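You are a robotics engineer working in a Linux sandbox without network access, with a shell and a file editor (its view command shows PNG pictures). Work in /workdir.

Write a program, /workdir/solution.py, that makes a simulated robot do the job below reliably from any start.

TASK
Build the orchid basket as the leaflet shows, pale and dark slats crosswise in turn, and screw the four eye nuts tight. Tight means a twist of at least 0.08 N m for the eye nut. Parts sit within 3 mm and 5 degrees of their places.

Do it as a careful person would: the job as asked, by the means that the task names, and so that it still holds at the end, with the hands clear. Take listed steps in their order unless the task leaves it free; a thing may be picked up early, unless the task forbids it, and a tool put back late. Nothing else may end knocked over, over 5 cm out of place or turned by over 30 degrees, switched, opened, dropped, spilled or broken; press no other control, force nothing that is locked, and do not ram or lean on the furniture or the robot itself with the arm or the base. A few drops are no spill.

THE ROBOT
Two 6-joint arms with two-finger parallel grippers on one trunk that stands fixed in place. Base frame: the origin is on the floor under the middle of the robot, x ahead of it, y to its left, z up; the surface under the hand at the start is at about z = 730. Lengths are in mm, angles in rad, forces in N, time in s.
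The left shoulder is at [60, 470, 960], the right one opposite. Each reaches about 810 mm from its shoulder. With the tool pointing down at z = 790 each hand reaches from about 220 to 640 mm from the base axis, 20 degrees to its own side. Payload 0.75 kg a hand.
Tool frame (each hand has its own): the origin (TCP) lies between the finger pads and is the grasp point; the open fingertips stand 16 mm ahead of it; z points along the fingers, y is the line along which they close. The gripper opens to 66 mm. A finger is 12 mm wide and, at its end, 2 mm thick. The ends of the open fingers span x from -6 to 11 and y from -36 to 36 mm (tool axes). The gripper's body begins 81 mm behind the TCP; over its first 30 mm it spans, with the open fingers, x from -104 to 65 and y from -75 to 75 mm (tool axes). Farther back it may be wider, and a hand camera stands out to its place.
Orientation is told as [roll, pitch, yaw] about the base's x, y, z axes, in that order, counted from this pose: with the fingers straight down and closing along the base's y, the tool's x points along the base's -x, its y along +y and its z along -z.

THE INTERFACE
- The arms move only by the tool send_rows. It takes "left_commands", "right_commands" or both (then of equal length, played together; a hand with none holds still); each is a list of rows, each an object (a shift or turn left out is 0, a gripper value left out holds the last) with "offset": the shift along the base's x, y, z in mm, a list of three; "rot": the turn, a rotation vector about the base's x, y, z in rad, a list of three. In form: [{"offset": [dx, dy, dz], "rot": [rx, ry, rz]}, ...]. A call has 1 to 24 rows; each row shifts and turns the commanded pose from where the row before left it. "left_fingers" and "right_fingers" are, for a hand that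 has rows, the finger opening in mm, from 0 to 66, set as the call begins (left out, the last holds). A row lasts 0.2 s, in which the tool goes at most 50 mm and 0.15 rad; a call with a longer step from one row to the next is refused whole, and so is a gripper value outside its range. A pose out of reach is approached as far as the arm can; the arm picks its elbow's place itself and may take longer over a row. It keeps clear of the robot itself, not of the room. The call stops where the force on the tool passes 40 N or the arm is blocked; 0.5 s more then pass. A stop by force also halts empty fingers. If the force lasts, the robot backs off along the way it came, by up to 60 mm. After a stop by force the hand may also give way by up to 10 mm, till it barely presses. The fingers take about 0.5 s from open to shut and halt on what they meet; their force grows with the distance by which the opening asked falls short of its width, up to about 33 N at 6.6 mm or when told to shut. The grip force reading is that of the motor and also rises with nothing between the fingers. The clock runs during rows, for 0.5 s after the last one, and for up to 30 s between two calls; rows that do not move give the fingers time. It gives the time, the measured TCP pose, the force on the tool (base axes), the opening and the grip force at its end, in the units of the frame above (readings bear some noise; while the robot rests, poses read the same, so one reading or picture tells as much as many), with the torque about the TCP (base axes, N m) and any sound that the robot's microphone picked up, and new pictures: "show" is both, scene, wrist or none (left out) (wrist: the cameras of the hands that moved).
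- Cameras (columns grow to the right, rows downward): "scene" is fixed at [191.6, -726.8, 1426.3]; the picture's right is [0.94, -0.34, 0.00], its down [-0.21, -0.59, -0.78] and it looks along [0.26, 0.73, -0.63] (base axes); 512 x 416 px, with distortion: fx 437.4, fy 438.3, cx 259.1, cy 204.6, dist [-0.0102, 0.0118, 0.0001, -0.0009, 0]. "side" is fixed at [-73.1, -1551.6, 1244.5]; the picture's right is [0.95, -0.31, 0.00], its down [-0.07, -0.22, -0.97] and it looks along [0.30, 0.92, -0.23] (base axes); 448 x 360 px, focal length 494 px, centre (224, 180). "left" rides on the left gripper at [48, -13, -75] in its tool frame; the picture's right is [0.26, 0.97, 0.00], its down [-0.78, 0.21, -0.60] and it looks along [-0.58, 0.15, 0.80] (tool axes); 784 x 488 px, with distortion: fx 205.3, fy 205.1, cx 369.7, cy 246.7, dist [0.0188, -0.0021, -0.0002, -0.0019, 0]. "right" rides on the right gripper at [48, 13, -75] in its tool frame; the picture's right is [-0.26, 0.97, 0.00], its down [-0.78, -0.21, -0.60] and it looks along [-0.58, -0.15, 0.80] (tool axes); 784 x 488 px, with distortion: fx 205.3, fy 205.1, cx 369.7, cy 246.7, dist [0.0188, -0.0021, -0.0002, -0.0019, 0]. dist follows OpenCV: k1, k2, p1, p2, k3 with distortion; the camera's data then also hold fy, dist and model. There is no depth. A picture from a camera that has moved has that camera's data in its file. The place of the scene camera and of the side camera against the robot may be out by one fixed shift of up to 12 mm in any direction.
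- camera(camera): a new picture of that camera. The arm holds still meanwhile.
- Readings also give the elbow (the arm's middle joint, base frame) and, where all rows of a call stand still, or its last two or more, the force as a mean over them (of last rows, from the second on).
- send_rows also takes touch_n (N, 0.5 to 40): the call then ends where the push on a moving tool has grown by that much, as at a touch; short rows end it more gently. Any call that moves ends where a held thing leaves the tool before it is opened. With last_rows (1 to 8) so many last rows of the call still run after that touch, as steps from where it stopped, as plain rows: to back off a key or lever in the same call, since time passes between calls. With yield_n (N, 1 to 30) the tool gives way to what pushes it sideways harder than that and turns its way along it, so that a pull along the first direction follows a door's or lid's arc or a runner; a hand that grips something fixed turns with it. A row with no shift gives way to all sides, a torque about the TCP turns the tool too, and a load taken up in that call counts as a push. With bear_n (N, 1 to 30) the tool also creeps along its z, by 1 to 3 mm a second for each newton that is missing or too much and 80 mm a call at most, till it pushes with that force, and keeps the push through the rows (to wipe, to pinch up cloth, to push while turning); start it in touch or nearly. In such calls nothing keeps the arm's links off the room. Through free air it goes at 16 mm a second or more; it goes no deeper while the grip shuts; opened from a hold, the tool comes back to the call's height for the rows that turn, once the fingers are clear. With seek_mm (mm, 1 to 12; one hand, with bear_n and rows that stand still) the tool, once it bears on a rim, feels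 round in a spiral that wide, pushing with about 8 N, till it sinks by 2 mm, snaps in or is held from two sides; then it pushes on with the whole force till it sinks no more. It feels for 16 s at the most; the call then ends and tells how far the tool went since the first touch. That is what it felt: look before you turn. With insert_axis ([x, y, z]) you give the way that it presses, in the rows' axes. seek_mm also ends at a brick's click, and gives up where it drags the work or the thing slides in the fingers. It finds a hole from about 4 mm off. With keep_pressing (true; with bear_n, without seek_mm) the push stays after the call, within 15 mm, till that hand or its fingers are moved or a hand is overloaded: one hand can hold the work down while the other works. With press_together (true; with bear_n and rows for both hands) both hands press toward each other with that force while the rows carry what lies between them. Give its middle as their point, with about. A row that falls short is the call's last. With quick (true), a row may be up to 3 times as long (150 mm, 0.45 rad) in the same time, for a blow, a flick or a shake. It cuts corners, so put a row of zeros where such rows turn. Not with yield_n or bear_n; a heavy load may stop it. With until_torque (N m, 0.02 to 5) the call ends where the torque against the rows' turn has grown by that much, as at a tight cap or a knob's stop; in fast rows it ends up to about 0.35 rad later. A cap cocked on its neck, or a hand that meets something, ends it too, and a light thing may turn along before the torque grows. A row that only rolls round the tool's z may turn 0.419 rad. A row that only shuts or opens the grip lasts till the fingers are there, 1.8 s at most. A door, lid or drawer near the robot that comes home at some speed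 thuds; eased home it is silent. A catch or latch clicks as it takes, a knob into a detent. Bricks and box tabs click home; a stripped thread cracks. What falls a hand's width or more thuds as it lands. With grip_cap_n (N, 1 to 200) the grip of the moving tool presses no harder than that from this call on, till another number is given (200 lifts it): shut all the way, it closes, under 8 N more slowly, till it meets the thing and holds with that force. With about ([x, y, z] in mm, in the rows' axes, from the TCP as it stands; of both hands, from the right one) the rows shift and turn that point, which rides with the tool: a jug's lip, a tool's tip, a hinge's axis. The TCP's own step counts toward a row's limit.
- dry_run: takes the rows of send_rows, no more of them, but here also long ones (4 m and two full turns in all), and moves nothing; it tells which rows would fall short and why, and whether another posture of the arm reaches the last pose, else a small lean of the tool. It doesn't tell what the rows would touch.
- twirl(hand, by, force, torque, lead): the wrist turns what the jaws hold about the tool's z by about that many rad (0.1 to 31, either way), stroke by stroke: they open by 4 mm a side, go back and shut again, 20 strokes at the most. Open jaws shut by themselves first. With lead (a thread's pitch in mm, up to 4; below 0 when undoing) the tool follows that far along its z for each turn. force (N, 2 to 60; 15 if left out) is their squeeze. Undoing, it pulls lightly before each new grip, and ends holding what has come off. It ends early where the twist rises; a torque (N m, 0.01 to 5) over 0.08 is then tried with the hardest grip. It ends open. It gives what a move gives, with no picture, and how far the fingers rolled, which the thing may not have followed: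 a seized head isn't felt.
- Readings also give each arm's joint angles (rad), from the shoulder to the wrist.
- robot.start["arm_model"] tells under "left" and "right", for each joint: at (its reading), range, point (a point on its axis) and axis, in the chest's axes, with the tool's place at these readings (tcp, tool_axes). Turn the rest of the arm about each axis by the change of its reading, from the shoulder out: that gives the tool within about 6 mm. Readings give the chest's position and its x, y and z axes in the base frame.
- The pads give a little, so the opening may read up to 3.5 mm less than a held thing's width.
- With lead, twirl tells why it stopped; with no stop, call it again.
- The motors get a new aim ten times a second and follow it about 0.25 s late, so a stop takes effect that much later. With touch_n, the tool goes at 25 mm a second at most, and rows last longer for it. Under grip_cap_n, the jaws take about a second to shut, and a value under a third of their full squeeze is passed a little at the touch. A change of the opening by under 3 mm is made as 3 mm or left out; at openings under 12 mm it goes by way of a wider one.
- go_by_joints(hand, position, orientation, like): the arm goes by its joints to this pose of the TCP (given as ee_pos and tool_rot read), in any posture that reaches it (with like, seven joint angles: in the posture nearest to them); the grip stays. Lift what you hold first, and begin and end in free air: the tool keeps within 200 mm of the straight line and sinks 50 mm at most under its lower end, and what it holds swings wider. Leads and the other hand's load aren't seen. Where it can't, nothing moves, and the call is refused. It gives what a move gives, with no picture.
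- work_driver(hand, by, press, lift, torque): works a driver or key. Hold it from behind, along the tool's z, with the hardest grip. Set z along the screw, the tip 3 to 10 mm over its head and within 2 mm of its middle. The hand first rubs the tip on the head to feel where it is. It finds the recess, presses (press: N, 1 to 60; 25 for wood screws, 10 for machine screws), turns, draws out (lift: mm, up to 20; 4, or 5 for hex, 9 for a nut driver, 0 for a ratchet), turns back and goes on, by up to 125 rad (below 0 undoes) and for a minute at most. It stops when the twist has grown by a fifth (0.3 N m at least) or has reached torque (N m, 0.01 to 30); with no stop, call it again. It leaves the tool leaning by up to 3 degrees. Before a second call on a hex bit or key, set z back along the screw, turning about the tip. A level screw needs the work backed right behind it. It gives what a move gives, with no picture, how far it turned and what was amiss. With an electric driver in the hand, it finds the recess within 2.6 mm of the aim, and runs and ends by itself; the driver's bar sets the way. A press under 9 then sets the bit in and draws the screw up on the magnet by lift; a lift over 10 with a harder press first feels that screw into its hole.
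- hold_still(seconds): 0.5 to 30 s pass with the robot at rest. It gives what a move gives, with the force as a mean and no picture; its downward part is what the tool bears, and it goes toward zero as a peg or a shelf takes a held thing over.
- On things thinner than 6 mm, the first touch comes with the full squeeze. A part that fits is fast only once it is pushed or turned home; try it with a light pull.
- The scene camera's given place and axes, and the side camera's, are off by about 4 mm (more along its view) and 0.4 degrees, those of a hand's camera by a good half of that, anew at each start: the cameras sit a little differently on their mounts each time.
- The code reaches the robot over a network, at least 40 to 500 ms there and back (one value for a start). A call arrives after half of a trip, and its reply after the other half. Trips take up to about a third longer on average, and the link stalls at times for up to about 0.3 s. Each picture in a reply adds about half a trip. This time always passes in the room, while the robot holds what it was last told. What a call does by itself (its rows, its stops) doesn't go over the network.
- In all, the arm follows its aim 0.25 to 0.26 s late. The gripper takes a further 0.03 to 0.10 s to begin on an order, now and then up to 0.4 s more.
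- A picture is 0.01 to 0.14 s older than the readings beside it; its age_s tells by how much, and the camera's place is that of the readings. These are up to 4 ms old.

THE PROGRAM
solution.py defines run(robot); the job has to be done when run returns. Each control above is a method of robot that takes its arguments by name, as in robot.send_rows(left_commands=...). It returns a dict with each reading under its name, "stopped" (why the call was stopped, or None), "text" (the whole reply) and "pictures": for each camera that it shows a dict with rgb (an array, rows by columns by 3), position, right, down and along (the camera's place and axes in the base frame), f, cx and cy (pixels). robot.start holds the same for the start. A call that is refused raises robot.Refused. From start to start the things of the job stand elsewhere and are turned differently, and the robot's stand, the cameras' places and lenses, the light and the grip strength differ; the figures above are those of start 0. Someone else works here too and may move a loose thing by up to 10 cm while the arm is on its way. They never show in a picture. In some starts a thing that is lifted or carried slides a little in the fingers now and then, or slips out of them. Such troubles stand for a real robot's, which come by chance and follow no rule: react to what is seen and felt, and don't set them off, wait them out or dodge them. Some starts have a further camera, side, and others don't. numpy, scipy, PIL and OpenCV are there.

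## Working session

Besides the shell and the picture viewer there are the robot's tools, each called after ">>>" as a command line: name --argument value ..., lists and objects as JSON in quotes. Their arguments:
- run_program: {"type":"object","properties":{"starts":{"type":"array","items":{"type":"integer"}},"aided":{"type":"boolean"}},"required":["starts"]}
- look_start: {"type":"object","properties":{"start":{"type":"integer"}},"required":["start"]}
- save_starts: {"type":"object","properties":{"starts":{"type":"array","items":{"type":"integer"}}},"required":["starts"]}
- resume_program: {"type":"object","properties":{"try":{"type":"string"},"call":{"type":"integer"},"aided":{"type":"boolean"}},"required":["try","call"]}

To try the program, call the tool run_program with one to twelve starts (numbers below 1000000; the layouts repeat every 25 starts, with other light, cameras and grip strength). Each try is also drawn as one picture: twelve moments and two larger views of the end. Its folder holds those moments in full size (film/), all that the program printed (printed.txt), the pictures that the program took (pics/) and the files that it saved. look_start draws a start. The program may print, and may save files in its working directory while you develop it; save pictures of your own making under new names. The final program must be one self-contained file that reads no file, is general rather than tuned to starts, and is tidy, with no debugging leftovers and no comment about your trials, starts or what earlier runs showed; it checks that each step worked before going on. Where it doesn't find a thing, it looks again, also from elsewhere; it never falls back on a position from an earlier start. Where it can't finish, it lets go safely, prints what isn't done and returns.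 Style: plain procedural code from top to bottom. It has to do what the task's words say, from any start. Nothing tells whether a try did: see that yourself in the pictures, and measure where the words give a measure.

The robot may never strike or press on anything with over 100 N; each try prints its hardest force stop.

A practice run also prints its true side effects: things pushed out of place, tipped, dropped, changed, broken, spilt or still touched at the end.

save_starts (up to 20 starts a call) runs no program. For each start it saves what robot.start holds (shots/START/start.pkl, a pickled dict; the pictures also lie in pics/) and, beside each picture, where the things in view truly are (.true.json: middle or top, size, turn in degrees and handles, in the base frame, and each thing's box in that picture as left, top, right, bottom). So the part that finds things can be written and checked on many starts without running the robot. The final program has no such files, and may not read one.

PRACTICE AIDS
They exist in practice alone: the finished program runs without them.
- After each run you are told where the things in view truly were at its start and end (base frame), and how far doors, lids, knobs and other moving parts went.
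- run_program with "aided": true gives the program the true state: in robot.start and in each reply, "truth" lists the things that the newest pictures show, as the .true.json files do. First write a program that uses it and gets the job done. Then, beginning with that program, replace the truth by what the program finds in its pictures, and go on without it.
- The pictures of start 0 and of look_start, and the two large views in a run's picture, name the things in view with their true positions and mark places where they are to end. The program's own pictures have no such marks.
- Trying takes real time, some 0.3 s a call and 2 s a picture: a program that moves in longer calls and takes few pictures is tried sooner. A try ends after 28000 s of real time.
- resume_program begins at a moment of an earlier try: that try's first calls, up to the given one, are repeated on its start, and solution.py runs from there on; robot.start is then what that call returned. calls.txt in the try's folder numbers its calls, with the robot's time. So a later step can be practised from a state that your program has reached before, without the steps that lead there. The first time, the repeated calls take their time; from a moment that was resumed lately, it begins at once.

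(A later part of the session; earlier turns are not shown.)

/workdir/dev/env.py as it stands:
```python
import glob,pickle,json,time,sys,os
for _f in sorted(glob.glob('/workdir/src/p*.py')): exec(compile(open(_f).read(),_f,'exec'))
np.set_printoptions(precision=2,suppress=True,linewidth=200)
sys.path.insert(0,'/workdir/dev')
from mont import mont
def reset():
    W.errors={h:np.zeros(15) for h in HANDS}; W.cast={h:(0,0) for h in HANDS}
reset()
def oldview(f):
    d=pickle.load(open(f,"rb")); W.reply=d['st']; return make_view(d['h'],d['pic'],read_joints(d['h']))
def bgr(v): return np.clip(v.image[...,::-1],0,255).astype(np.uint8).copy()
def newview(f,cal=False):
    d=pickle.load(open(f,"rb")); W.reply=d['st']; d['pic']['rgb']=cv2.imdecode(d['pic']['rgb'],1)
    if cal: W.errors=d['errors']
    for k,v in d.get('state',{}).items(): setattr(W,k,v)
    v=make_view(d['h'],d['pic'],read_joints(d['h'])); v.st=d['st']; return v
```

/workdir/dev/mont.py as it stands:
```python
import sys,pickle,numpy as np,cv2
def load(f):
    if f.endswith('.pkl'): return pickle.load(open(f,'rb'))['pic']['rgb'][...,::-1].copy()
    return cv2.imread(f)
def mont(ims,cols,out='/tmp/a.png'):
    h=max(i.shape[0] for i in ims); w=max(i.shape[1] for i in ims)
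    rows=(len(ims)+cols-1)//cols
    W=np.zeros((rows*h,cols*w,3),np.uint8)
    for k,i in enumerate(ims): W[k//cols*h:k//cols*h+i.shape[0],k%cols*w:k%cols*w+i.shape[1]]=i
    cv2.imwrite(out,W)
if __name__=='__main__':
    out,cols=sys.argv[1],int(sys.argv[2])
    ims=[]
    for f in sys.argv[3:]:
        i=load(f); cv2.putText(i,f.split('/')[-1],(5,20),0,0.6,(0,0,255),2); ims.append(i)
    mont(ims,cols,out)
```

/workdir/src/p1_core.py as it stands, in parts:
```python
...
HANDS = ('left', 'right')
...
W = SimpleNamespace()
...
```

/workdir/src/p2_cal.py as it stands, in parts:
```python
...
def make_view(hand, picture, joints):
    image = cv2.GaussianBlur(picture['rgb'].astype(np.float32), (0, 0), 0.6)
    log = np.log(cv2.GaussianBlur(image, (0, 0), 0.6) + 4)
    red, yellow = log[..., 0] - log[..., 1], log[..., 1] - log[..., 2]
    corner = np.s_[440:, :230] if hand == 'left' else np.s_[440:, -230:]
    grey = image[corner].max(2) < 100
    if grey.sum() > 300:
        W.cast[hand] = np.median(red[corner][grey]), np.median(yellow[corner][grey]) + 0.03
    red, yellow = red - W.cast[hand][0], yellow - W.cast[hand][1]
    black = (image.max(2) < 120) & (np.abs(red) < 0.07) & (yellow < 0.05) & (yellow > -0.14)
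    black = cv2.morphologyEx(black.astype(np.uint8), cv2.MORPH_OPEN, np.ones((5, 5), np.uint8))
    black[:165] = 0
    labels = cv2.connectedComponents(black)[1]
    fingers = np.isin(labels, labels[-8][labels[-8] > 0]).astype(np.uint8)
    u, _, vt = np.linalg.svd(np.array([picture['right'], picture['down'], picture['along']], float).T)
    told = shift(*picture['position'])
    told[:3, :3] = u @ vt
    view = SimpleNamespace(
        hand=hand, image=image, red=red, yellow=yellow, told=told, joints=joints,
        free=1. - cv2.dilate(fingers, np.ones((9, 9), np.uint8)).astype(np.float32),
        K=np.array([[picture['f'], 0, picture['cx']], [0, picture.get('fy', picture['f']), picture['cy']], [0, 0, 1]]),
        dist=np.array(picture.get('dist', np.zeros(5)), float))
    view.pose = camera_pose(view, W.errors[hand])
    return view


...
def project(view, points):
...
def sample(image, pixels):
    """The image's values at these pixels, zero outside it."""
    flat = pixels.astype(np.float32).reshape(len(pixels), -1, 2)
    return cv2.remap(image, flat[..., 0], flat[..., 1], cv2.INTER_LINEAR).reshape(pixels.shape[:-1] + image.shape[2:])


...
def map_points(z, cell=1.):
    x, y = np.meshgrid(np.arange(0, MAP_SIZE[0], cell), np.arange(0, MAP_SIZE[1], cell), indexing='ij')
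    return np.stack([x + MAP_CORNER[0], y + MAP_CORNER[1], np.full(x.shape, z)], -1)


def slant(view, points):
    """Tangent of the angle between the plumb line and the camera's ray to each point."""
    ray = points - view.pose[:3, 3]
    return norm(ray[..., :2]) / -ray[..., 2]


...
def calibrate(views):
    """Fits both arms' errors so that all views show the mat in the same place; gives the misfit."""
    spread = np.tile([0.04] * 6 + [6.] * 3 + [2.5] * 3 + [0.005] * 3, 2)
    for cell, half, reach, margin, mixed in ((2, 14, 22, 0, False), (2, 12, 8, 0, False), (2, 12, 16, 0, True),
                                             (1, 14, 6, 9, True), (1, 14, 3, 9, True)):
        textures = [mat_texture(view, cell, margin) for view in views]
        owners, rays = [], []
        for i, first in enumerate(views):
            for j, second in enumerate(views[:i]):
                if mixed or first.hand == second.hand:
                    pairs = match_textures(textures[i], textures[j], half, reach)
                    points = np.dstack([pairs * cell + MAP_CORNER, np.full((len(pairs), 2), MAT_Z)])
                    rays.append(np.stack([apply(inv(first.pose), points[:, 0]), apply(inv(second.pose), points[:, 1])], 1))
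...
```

>>> run_program --starts '[0]'

```text
start 0: the program ran to its end; ended at 188 s after 91 calls; force stops 0; side effects: none; picture: runs/009_start0/film.png
truly, at the start (base frame, mm): basket base middle [490.0, 30.0, 798.0], turned -90.0 degrees; pale slat middle [435.0, 176.0, 746.0], turned 179.0 degrees; pale slat middle [391.0, -237.0, 746.0], turned 99.0 degrees; pale slat middle [520.0, 351.0, 746.0], turned 0.0 degrees; pale slat middle [357.0, 30.0, 746.0], turned -90.0 degrees; dark slat middle [520.0, -115.0, 746.0], turned 0.0 degrees; dark slat middle [520.0, 307.0, 746.0], turned 0.0 degrees; pale slat middle [520.0, -159.0, 746.0], turned 0.0 degrees; pale slat middle [520.0, 395.0, 746.0], turned 0.0 degrees; dark slat middle [313.0, 30.0, 746.0], turned -90.0 degrees; dark slat middle [520.0, 263.0, 746.0], turned 0.0 degrees; pale slat middle [520.0, -291.0, 746.0], turned 0.0 degrees; pale slat middle [428.0, 434.0, 746.0], turned -6.0 degrees; dark slat middle [520.0, 219.0, 746.0], turned 0.0 degrees; dark slat middle [520.0, -379.0, 746.0], turned 0.0 degrees; pale slat middle [520.0, -247.0, 746.0], turned 0.0 degrees
truly, at the end (base frame, mm): basket base middle [490.0, 30.0, 798.0], turned -90.0 degrees; pale slat middle [435.0, 176.0, 746.0], turned 179.0 degrees; pale slat middle [391.0, -237.0, 746.0], turned 99.0 degrees; pale slat middle [520.0, 351.0, 746.0], turned 0.0 degrees; pale slat middle [357.0, 30.0, 746.0], turned -90.0 degrees; dark slat middle [520.0, -115.0, 746.0], turned 0.0 degrees; dark slat middle [520.0, 307.0, 746.0], turned 0.0 degrees; pale slat middle [520.0, -159.0, 746.0], turned 0.0 degrees; pale slat middle [520.0, 395.0, 746.0], turned 0.0 degrees; dark slat middle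 [313.0, 30.0, 746.0], turned -90.0 degrees; dark slat middle [520.0, 263.0, 746.0], turned 0.0 degrees; pale slat middle [520.0, -291.0, 746.0], turned 0.0 degrees; pale slat middle [428.0, 434.0, 746.0], turned -6.0 degrees; dark slat middle [520.0, 219.0, 746.0], turned 0.0 degrees; dark slat middle [520.0, -379.0, 746.0], turned 0.0 degrees; pale slat middle [520.0, -247.0, 746.0], turned 0.0 degrees
time_s: 1.4
left_ee_pos: [398.8, 199.2, 899.6]
left_tool_rot: [0.005, 0.004, 0.291]
left_force: [1.0, -1.4, 3.9]
left_torque: [0.11, 0.19, -0.03]
left_grip_width: 65.9
left_finger_force: 0.0
left_join [-1.2  -0.8  -0.4   3.62  5.28 -9.01]
still0 mean [ 0.62  1.14 -1.72  6.11  2.82 -0.67] std [0.57 0.53 0.99 2.31 1.73 1.7 ] t 18.9
   x [-0.2 -0.1  1.1  0.2  0.8  1.4  0.2  1.   1.2] 
   y [1.1 1.3 1.9 1.6 1.5 0.8 1.3 0.  0.8] 
   z [-1.4 -3.6 -1.5 -0.9 -0.7 -1.5 -2.8 -0.5 -2.6]
still3 mean [ 0.06  1.73 -1.59  5.06  2.83 -3.45] std [0.89 0.85 1.   1.48 1.56 2.06] t 42.0
   x [-0.1  1.7 -0.7 -0.9  1.4  0.5 -0.8 -0.3 -0.3] 
   y [0.5 0.5 1.8 3.5 2.  1.6 2.2 1.7 1.8] 
   z [-3.4 -1.9 -1.4 -1.7 -0.2 -1.2 -1.  -0.5 -3. ]
onlystill mean [-1.58  1.96 -4.53  6.65  2.96 -6.78] std [0.42 0.12 0.65 1.12 1.67 0.63] t 54.2
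   x [-0.6 -1.2 -1.4 -1.6 -1.8 -1.9 -1.8 -1.9 -2. ] 
   y [1.9 1.9 2.  1.8 1.8 1.9 2.1 2.1 2.1] 
   z [-3.4 -3.7 -4.1 -4.4 -4.7 -4.9 -5.  -5.2 -5.4]
tiny mean [-2.26  1.91 -5.5   8.69  5.79 -7.01] std [0.21 0.21 0.11 0.   0.   0.  ] t 64.5
   x [-2.7 -2.5 -2.4 -2.2 -2.1 -2.1 -2.1 -2.1 -2.1] 
   y [2.3 2.2 2.  1.9 1.9 1.8 1.7 1.7 1.7] 
   z [-5.7 -5.6 -5.5 -5.4 -5.4 -5.4 -5.4 -5.5 -5.6]
still14 mean [ 0.36  1.63 -2.5   5.54  5.06 -6.12] std [0.66 0.48 0.56 2.05 2.2  1.37] t 107.4
   x [ 0.   0.9  0.7 -1.   0.5 -0.4  1.   1.1  0.4] 
   y [1.8 1.2 2.5 1.8 1.8 1.7 1.9 0.7 1.3] 
   z [-3.4 -3.  -2.6 -2.3 -3.  -2.4 -2.3 -2.1 -1.4]
slow mean [ 0.24  1.43 -1.21  5.33  5.35 -5.57] std [0.63 0.48 0.61 1.67 1.74 1.95] t 139.4
   x [ 0.3 -0.5  0.4  1.6  0.5 -0.3  0.7 -0.4 -0.1] 
   y [1.8 1.8 1.1 1.3 1.1 1.6 2.  1.8 0.4] 
   z [-1.3 -2.2 -0.8 -0.6 -0.6 -2.3 -0.8 -1.4 -0.9]
joints mean [ 0.7   1.74 -0.67  5.47  1.11 -2.11] std [0.25 0.26 0.13 2.4  1.72 1.52] t 159.0
   x [0.6 0.8 0.9 0.4 0.8 0.5 1.1 0.3 0.9] 
   y [1.3 1.9 1.7 1.9 1.6 1.8 1.6 1.6 2.3] 
   z [-0.5 -0.8 -0.6 -0.7 -0.8 -0.9 -0.5 -0.6 -0.6]
touch mean [ 0.1   1.99 -1.31  4.03  2.76 -0.23] std [0.95 0.47 0.8  1.48 1.18 2.15] t 187.9
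   x [ 0.7 -1.8  0.6  0.6  0.1 -1.   0.3  1.6 -0.2] 
   y [3.  1.9 2.1 1.3 1.5 1.7 2.  2.4 2. ] 
   z [-1.3 -0.5 -0.9 -2.2 -2.  -0.3 -2.8 -1.1 -0.7]
```

```bash
cd /workdir; cat runs/009_start0/printed.txt
```

```text
time_s: 1.4
left_ee_pos: [398.8, 199.2, 899.6]
left_tool_rot: [0.005, 0.004, 0.291]
left_force: [1.0, -1.4, 3.9]
left_torque: [0.11, 0.19, -0.03]
left_grip_width: 65.9
left_finger_force: 0.0
left_join [-1.2  -0.8  -0.4   3.62  5.28 -9.01]
still0 mean [ 0.62  1.14 -1.72  6.11  2.82 -0.67] std [0.57 0.53 0.99 2.31 1.73 1.7 ] t 18.9
   x [-0.2 -0.1  1.1  0.2  0.8  1.4  0.2  1.   1.2] 
   y [1.1 1.3 1.9 1.6 1.5 0.8 1.3 0.  0.8] 
   z [-1.4 -3.6 -1.5 -0.9 -0.7 -1.5 -2.8 -0.5 -2.6]
still3 mean [ 0.06  1.73 -1.59  5.06  2.83 -3.45] std [0.89 0.85 1.   1.48 1.56 2.06] t 42.0
   x [-0.1  1.7 -0.7 -0.9  1.4  0.5 -0.8 -0.3 -0.3] 
   y [0.5 0.5 1.8 3.5 2.  1.6 2.2 1.7 1.8] 
   z [-3.4 -1.9 -1.4 -1.7 -0.2 -1.2 -1.  -0.5 -3. ]
onlystill mean [-1.58  1.96 -4.53  6.65  2.96 -6.78] std [0.42 0.12 0.65 1.12 1.67 0.63] t 54.2
   x [-0.6 -1.2 -1.4 -1.6 -1.8 -1.9 -1.8 -1.9 -2. ] 
   y [1.9 1.9 2.  1.8 1.8 1.9 2.1 2.1 2.1] 
   z [-3.4 -3.7 -4.1 -4.4 -4.7 -4.9 -5.  -5.2 -5.4]
tiny mean [-2.26  1.91 -5.5   8.69  5.79 -7.01] std [0.21 0.21 0.11 0.   0.   0.  ] t 64.5
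   x [-2.7 -2.5 -2.4 -2.2 -2.1 -2.1 -2.1 -2.1 -2.1] 
   y [2.3 2.2 2.  1.9 1.9 1.8 1.7 1.7 1.7] 
   z [-5.7 -5.6 -5.5 -5.4 -5.4 -5.4 -5.4 -5.5 -5.6]
still14 mean [ 0.36  1.63 -2.5   5.54  5.06 -6.12] std [0.66 0.48 0.56 2.05 2.2  1.37] t 107.4
   x [ 0.   0.9  0.7 -1.   0.5 -0.4  1.   1.1  0.4] 
   y [1.8 1.2 2.5 1.8 1.8 1.7 1.9 0.7 1.3] 
   z [-3.4 -3.  -2.6 -2.3 -3.  -2.4 -2.3 -2.1 -1.4]
slow mean [ 0.24  1.43 -1.21  5.33  5.35 -5.57] std [0.63 0.48 0.61 1.67 1.74 1.95] t 139.4
   x [ 0.3 -0.5  0.4  1.6  0.5 -0.3  0.7 -0.4 -0.1] 
   y [1.8 1.8 1.1 1.3 1.1 1.6 2.  1.8 0.4] 
   z [-1.3 -2.2 -0.8 -0.6 -0.6 -2.3 -0.8 -1.4 -0.9]
joints mean [ 0.7   1.74 -0.67  5.47  1.11 -2.11] std [0.25 0.26 0.13 2.4  1.72 1.52] t 159.0
   x [0.6 0.8 0.9 0.4 0.8 0.5 1.1 0.3 0.9] 
   y [1.3 1.9 1.7 1.9 1.6 1.8 1.6 1.6 2.3] 
   z [-0.5 -0.8 -0.6 -0.7 -0.8 -0.9 -0.5 -0.6 -0.6]
touch mean [ 0.1   1.99 -1.31  4.03  2.76 -0.23] std [0.95 0.47 0.8  1.48 1.18 2.15] t 187.9
   x [ 0.7 -1.8  0.6  0.6  0.1 -1.   0.3  1.6 -0.2] 
   y [3.  1.9 2.1 1.3 1.5 1.7 2.  2.4 2. ] 
   z [-1.3 -0.5 -0.9 -2.2 -2.  -0.3 -2.8 -1.1 -0.7]
```

```bash
cd /workdir; python3 - <<'E'
import re
s=open('src/p2_cal.py').read()
a=s.index("    corner = np.s_"); b=s.index("    red, yellow = red - W.cast")
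s=s[:a]+"""    bluish = (red[:200] < -0.06) & (yellow[:200] < 0.13) & (image[:200, :, 1] > 75)
    if bluish.sum() > 15000:
        W.cast[hand] = np.median(red[:200][bluish]) + 0.15, np.median(yellow[:200][bluish]) + 0.05
"""+s[b:]
s=s.replace("(np.abs(red) < 0.07) & (yellow < 0.05) & (yellow > -0.14)","(np.abs(red) < 0.09) & (np.abs(yellow) < 0.14)")
s=s.replace("np.tile([0.04] * 6 + [6.] * 3","np.tile([0.012] * 3 + [0.05] * 3 + [5.] * 3")
s=s.replace("((2, 14, 22, 0, False), (2, 12, 8, 0, False), (2, 12, 16, 0, True),\n                                             (1, 14, 6, 9, True), (1, 14, 3, 9, True))","((2, 14, 22, 0, False), (2, 10, 8, 3, False), (2, 12, 14, 3, True),\n                                             (1, 14, 4, 9, True))")
open('src/p2_cal.py','w').write(s)
E
cat > /tmp/t3.py <<'E'
exec(open('/workdir/dev/env.py').read())
for s in(0,3,9,20):
    reset()
    vs=[newview(f) for f in sorted(glob.glob(f'runs/008_start{s}/v*.pkl'))]
    t=time.time(); calibrate(vs); print(time.time()-t,W.cast)
    for h in HANDS: print(h,W.errors[h][:6]*1000,W.errors[h][6:12],W.errors[h][12:]*1000)
    pickle.dump(W.errors,open(f'runs/008_start{s}/err.pkl','wb'))
    P=map_points(753.); acc=0; wt=0
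    for v in vs:
        px=project(v,P); w=(sample(v.free,px)>.99)*np.exp(-4*slant(v,P)**2)*(slant(v,P)<1.3); acc=acc+sample(v.image,px)*w[...,None]; wt=wt+w
    cv2.imwrite(f'/tmp/o{s}.png',(acc/(wt[...,None]+1e-9))[::-1,::-1,::-1])
mont([cv2.imread(f'/tmp/o{s}.png') for s in(0,3,9,20)],2)
E
python3 /tmp/t3.py
```

```text
cal 2176 1.3098346560671628
cal 669 0.4154711001865813
cal 609 0.42346603364032087
cal 2784 0.24886505040375628
10.856379985809326 {'left': (np.float32(0.0033668578), np.float32(0.0042474754)), 'right': (np.float32(0.012524039), np.float32(0.011458684))}
left [ 1.74  2.39  0.72 29.09 -0.89  1.35] [ 1.37 -1.56  0.7  -0.03 -3.15  0.76] [-1.6   1.37 -3.72]
right [ 11.85  -2.9  -12.14 -13.46 -36.22  47.28] [-1.37  1.56 -4.39 -0.43  1.97 -0.91] [-2.44  3.25  5.46]
cal 2107 1.3286834350884982
cal 579 0.3610595424766506
cal 536 0.39097390989583325
cal 2495 0.24679781800869377
10.244164228439331 {'left': (np.float32(0.023753554), np.float32(0.032008458)), 'right': (np.float32(0.013034493), np.float32(0.023899842))}
left [  3.86  -0.88 -13.38 -17.23   2.23  -6.02] [-1.55 -1.2  -5.65 -1.29  0.37 -1.64] [-1.83 -1.51  0.75]
right [-14.28  -8.82 -10.62  20.79  41.42   5.99] [ 1.55  1.2  -7.04  0.35  2.82  2.67] [-6.38 -3.85  5.39]
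cal 2210 1.2554869199608576
cal 677 0.2545411764291296
cal 561 0.2644328046133397
cal 2354 0.18918010112744316
11.100642442703247 {'left': (np.float32(0.06003943), np.float32(0.041279126)), 'right': (np.float32(0.042008787), np.float32(0.027356911))}
left [  3.07   7.63   5.31 -10.38 -20.87  45.76] [-2.17  1.61  5.05  1.42 -0.23  1.56] [-6.7  -2.15  7.06]
right [-7.45  2.39 -0.73 29.88  2.41  0.48] [ 2.17 -1.61  1.43  2.43 -1.11  0.69] [-5.6   0.93 -0.72]
cal 2089 1.2172027559025054
cal 706 0.30640255345029555
cal 667 0.3441058716428241
cal 2789 0.29145782512580376
9.418294668197632 {'left': (np.float32(-0.049253553), np.float32(-0.022099685)), 'right': (np.float32(0.010304123), np.float32(0.020718385))}
left [ 12.27  -0.41  29.85  -6.41 -17.38 -16.04] [-0.13  1.63  6.37  1.1   0.05  0.83] [-3.17 -1.39  0.16]
right [  7.41   1.77 -20.58  22.72   7.68  26.99] [ 0.13 -1.63 -4.8  -3.36  1.34 -4.97] [-3.56  3.99  3.74][ WARN:0@13.179] global loadsave.cpp:1063 imwrite_ Unsupported depth image for selected encoder is fallbacked to CV_8U.
```

View /tmp/a.png

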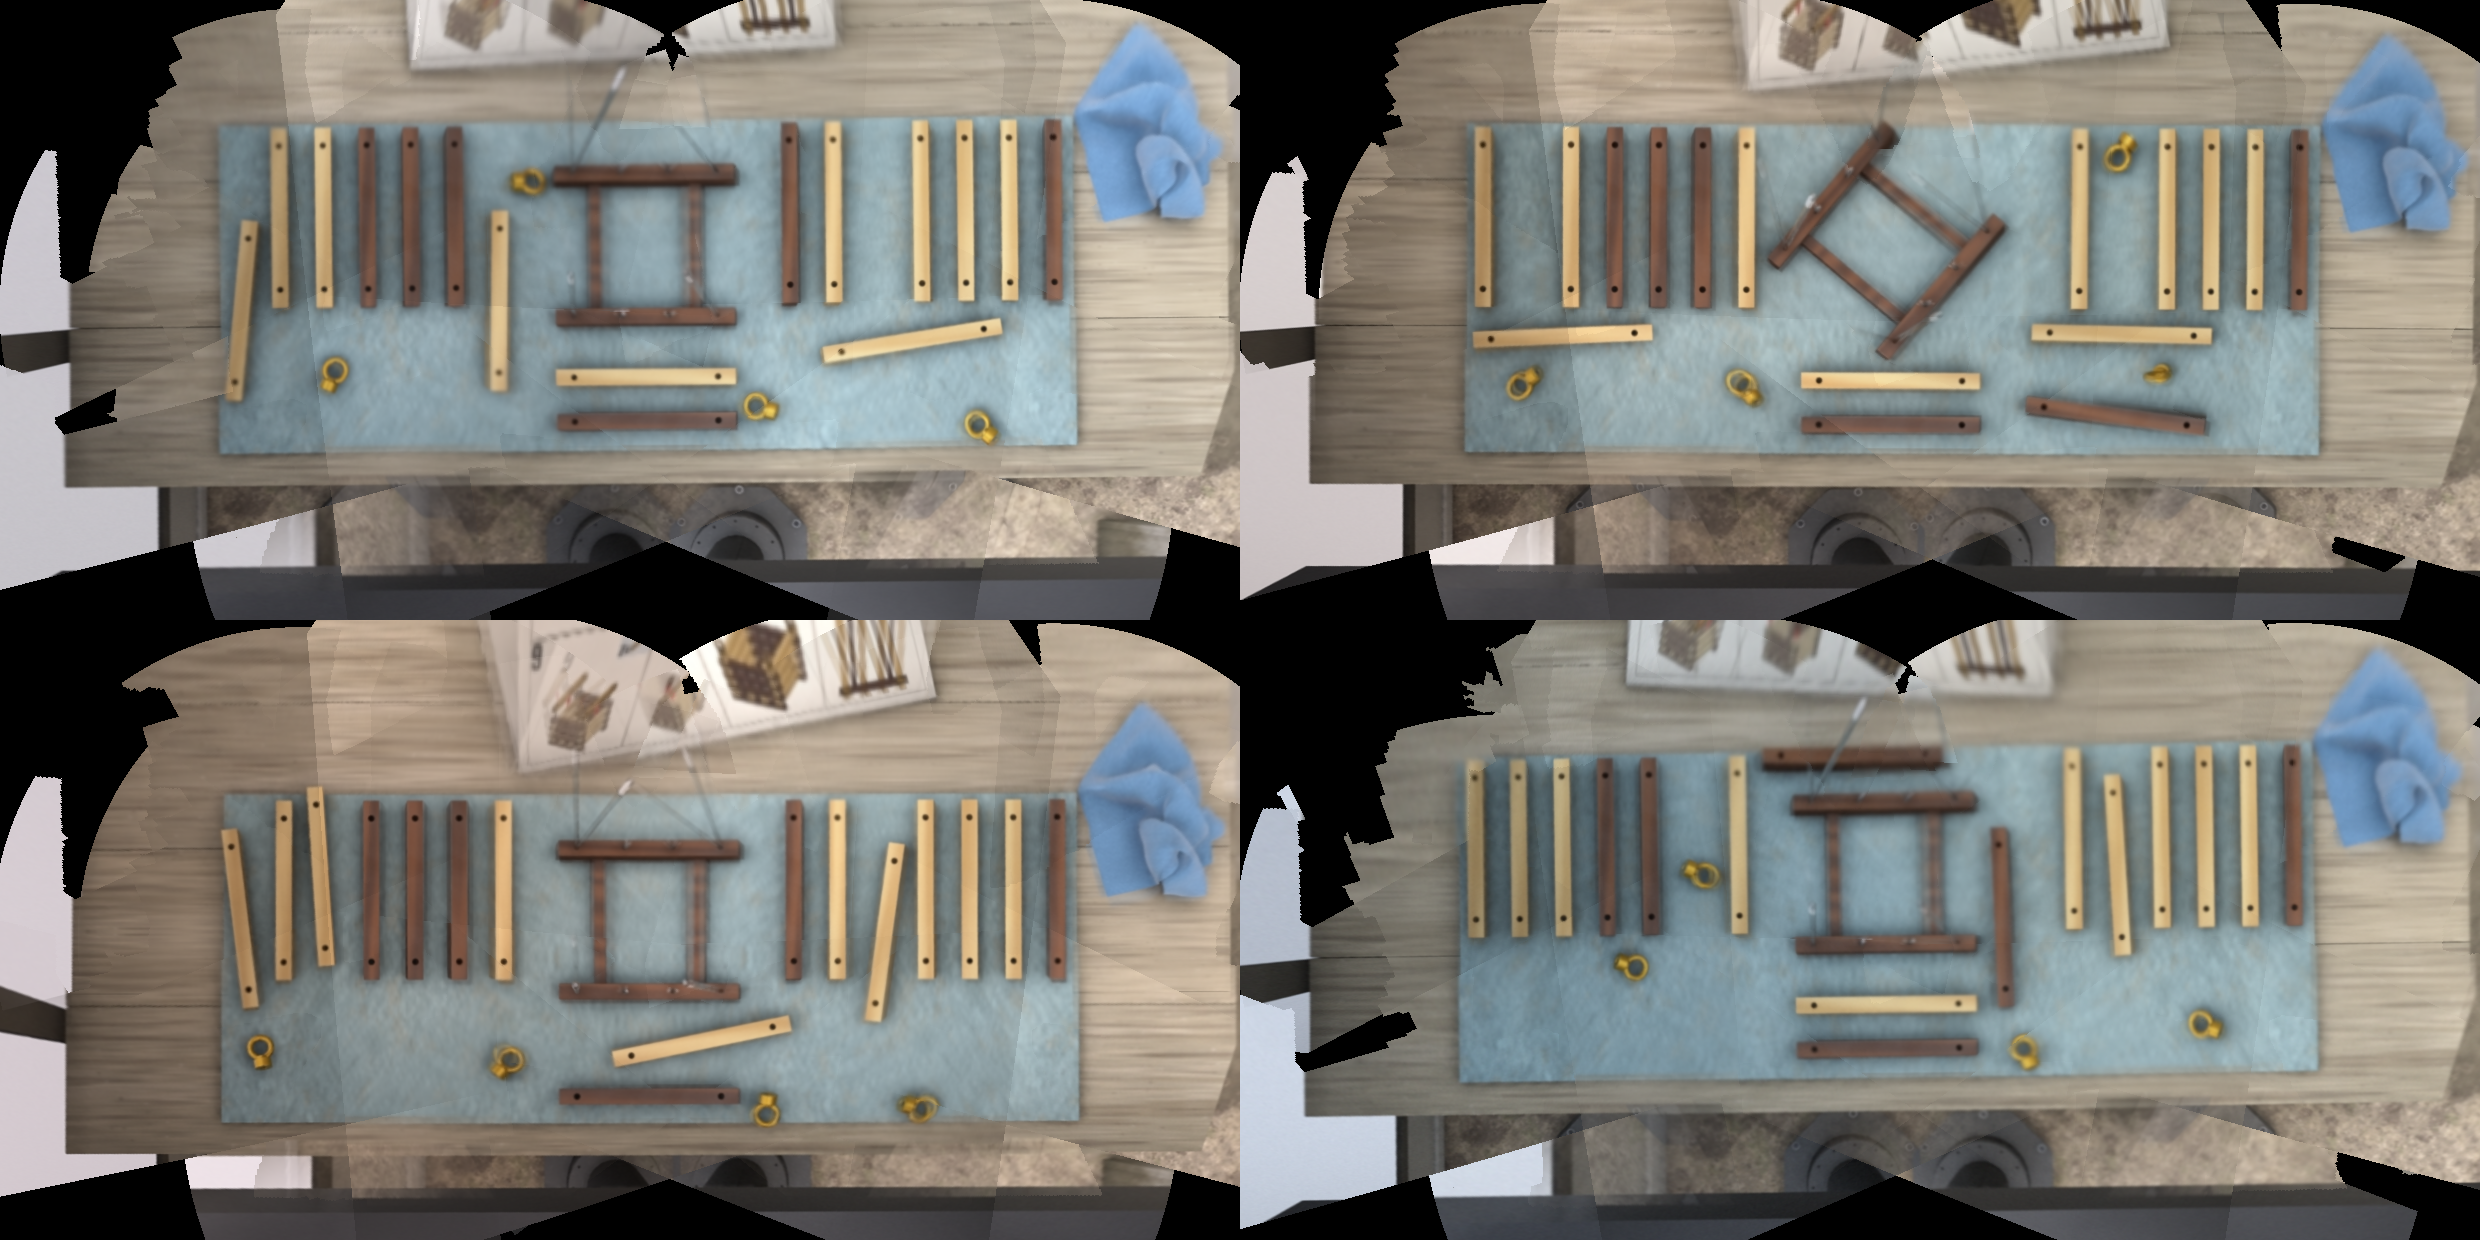

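```bash
cd /workdir; cat >> dev/env.py <<'E'
def surveyviews(run,n=14):
    reset(); 
    if os.path.exists(run+'/err.pkl'): W.errors=pickle.load(open(run+'/err.pkl','rb'))
    else: W.errors=pickle.load(open(sorted(glob.glob(run+'/v*.pkl'))[n],'rb'))['errors']
    return [newview(f) for f in sorted(glob.glob(run+'/v*.pkl'))[:n]]
E
cat > /tmp/t4.py <<'E'
exec(open('/workdir/dev/env.py').read())
ims=[]
for s in(0,3,9,20):
    vs=surveyviews(f'runs/008_start{s}')
    for h in HANDS:
        H=np.zeros((300,390,3),np.float32); N=np.zeros((300,390))
        for v in vs:
            if v.hand!=h: continue
            P=map_points(745.)[150:520,100:1100]; px=project(v,P); ok=(sample(v.free,px)>.99)&(slant(v,P)<1.3)
            r=sample(v.red,px)[ok]; y=sample(v.yellow,px)[ok]; c=sample(v.image,px)[ok]
            i=np.clip(((0.65-r)*300).astype(int),0,299); j=np.clip(((y+0.3)*200).astype(int),0,389)
            np.add.at(H,(i,j),c); np.add.at(N,(i,j),1)
        im=np.where(N[...,None]>2,H/np.maximum(N,1)[...,None],255)[...,::-1].astype(np.uint8).copy()
        for k in np.arange(-.2,1.6,.2): cv2.line(im,(int((k+.3)*200),0),(int((k+.3)*200),299),(200,200,200) if abs(k)>.01 else (0,0,0))
        for k in np.arange(-.2,.7,.2): cv2.line(im,(0,int((.65-k)*300)),(389,int((.65-k)*300)),(200,200,200) if abs(k)>.01 else (0,0,0))
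        im[N>150]=(im[N>150]*.6+np.array([255,0,255])*.4)
        ims.append(im)
mont(ims,4)
v=vs[8]; 
def crop(f,c,r=45,k=5):
    i=cv2.imread(f); return cv2.resize(i[max(0,c[1]-r):c[1]+r,c[0]-r:c[0]+r],None,fx=k,fy=k,interpolation=cv2.INTER_CUBIC)
mont([crop('runs/008_start3/pics/012_right.png',(332,92)),crop('runs/008_start3/pics/012_right.png',(605,45)),crop('runs/008_start3/pics/015_right.png',(515,130)),crop('runs/008_start3/pics/018_left.png',(70,105)),crop('runs/008_start3/pics/028_left.png',(435,45)),crop('runs/008_start3/pics/021_left.png',(345,140))],3,'/tmp/b.png')
E
python3 /tmp/t4.py
```

```text
(no output)
```

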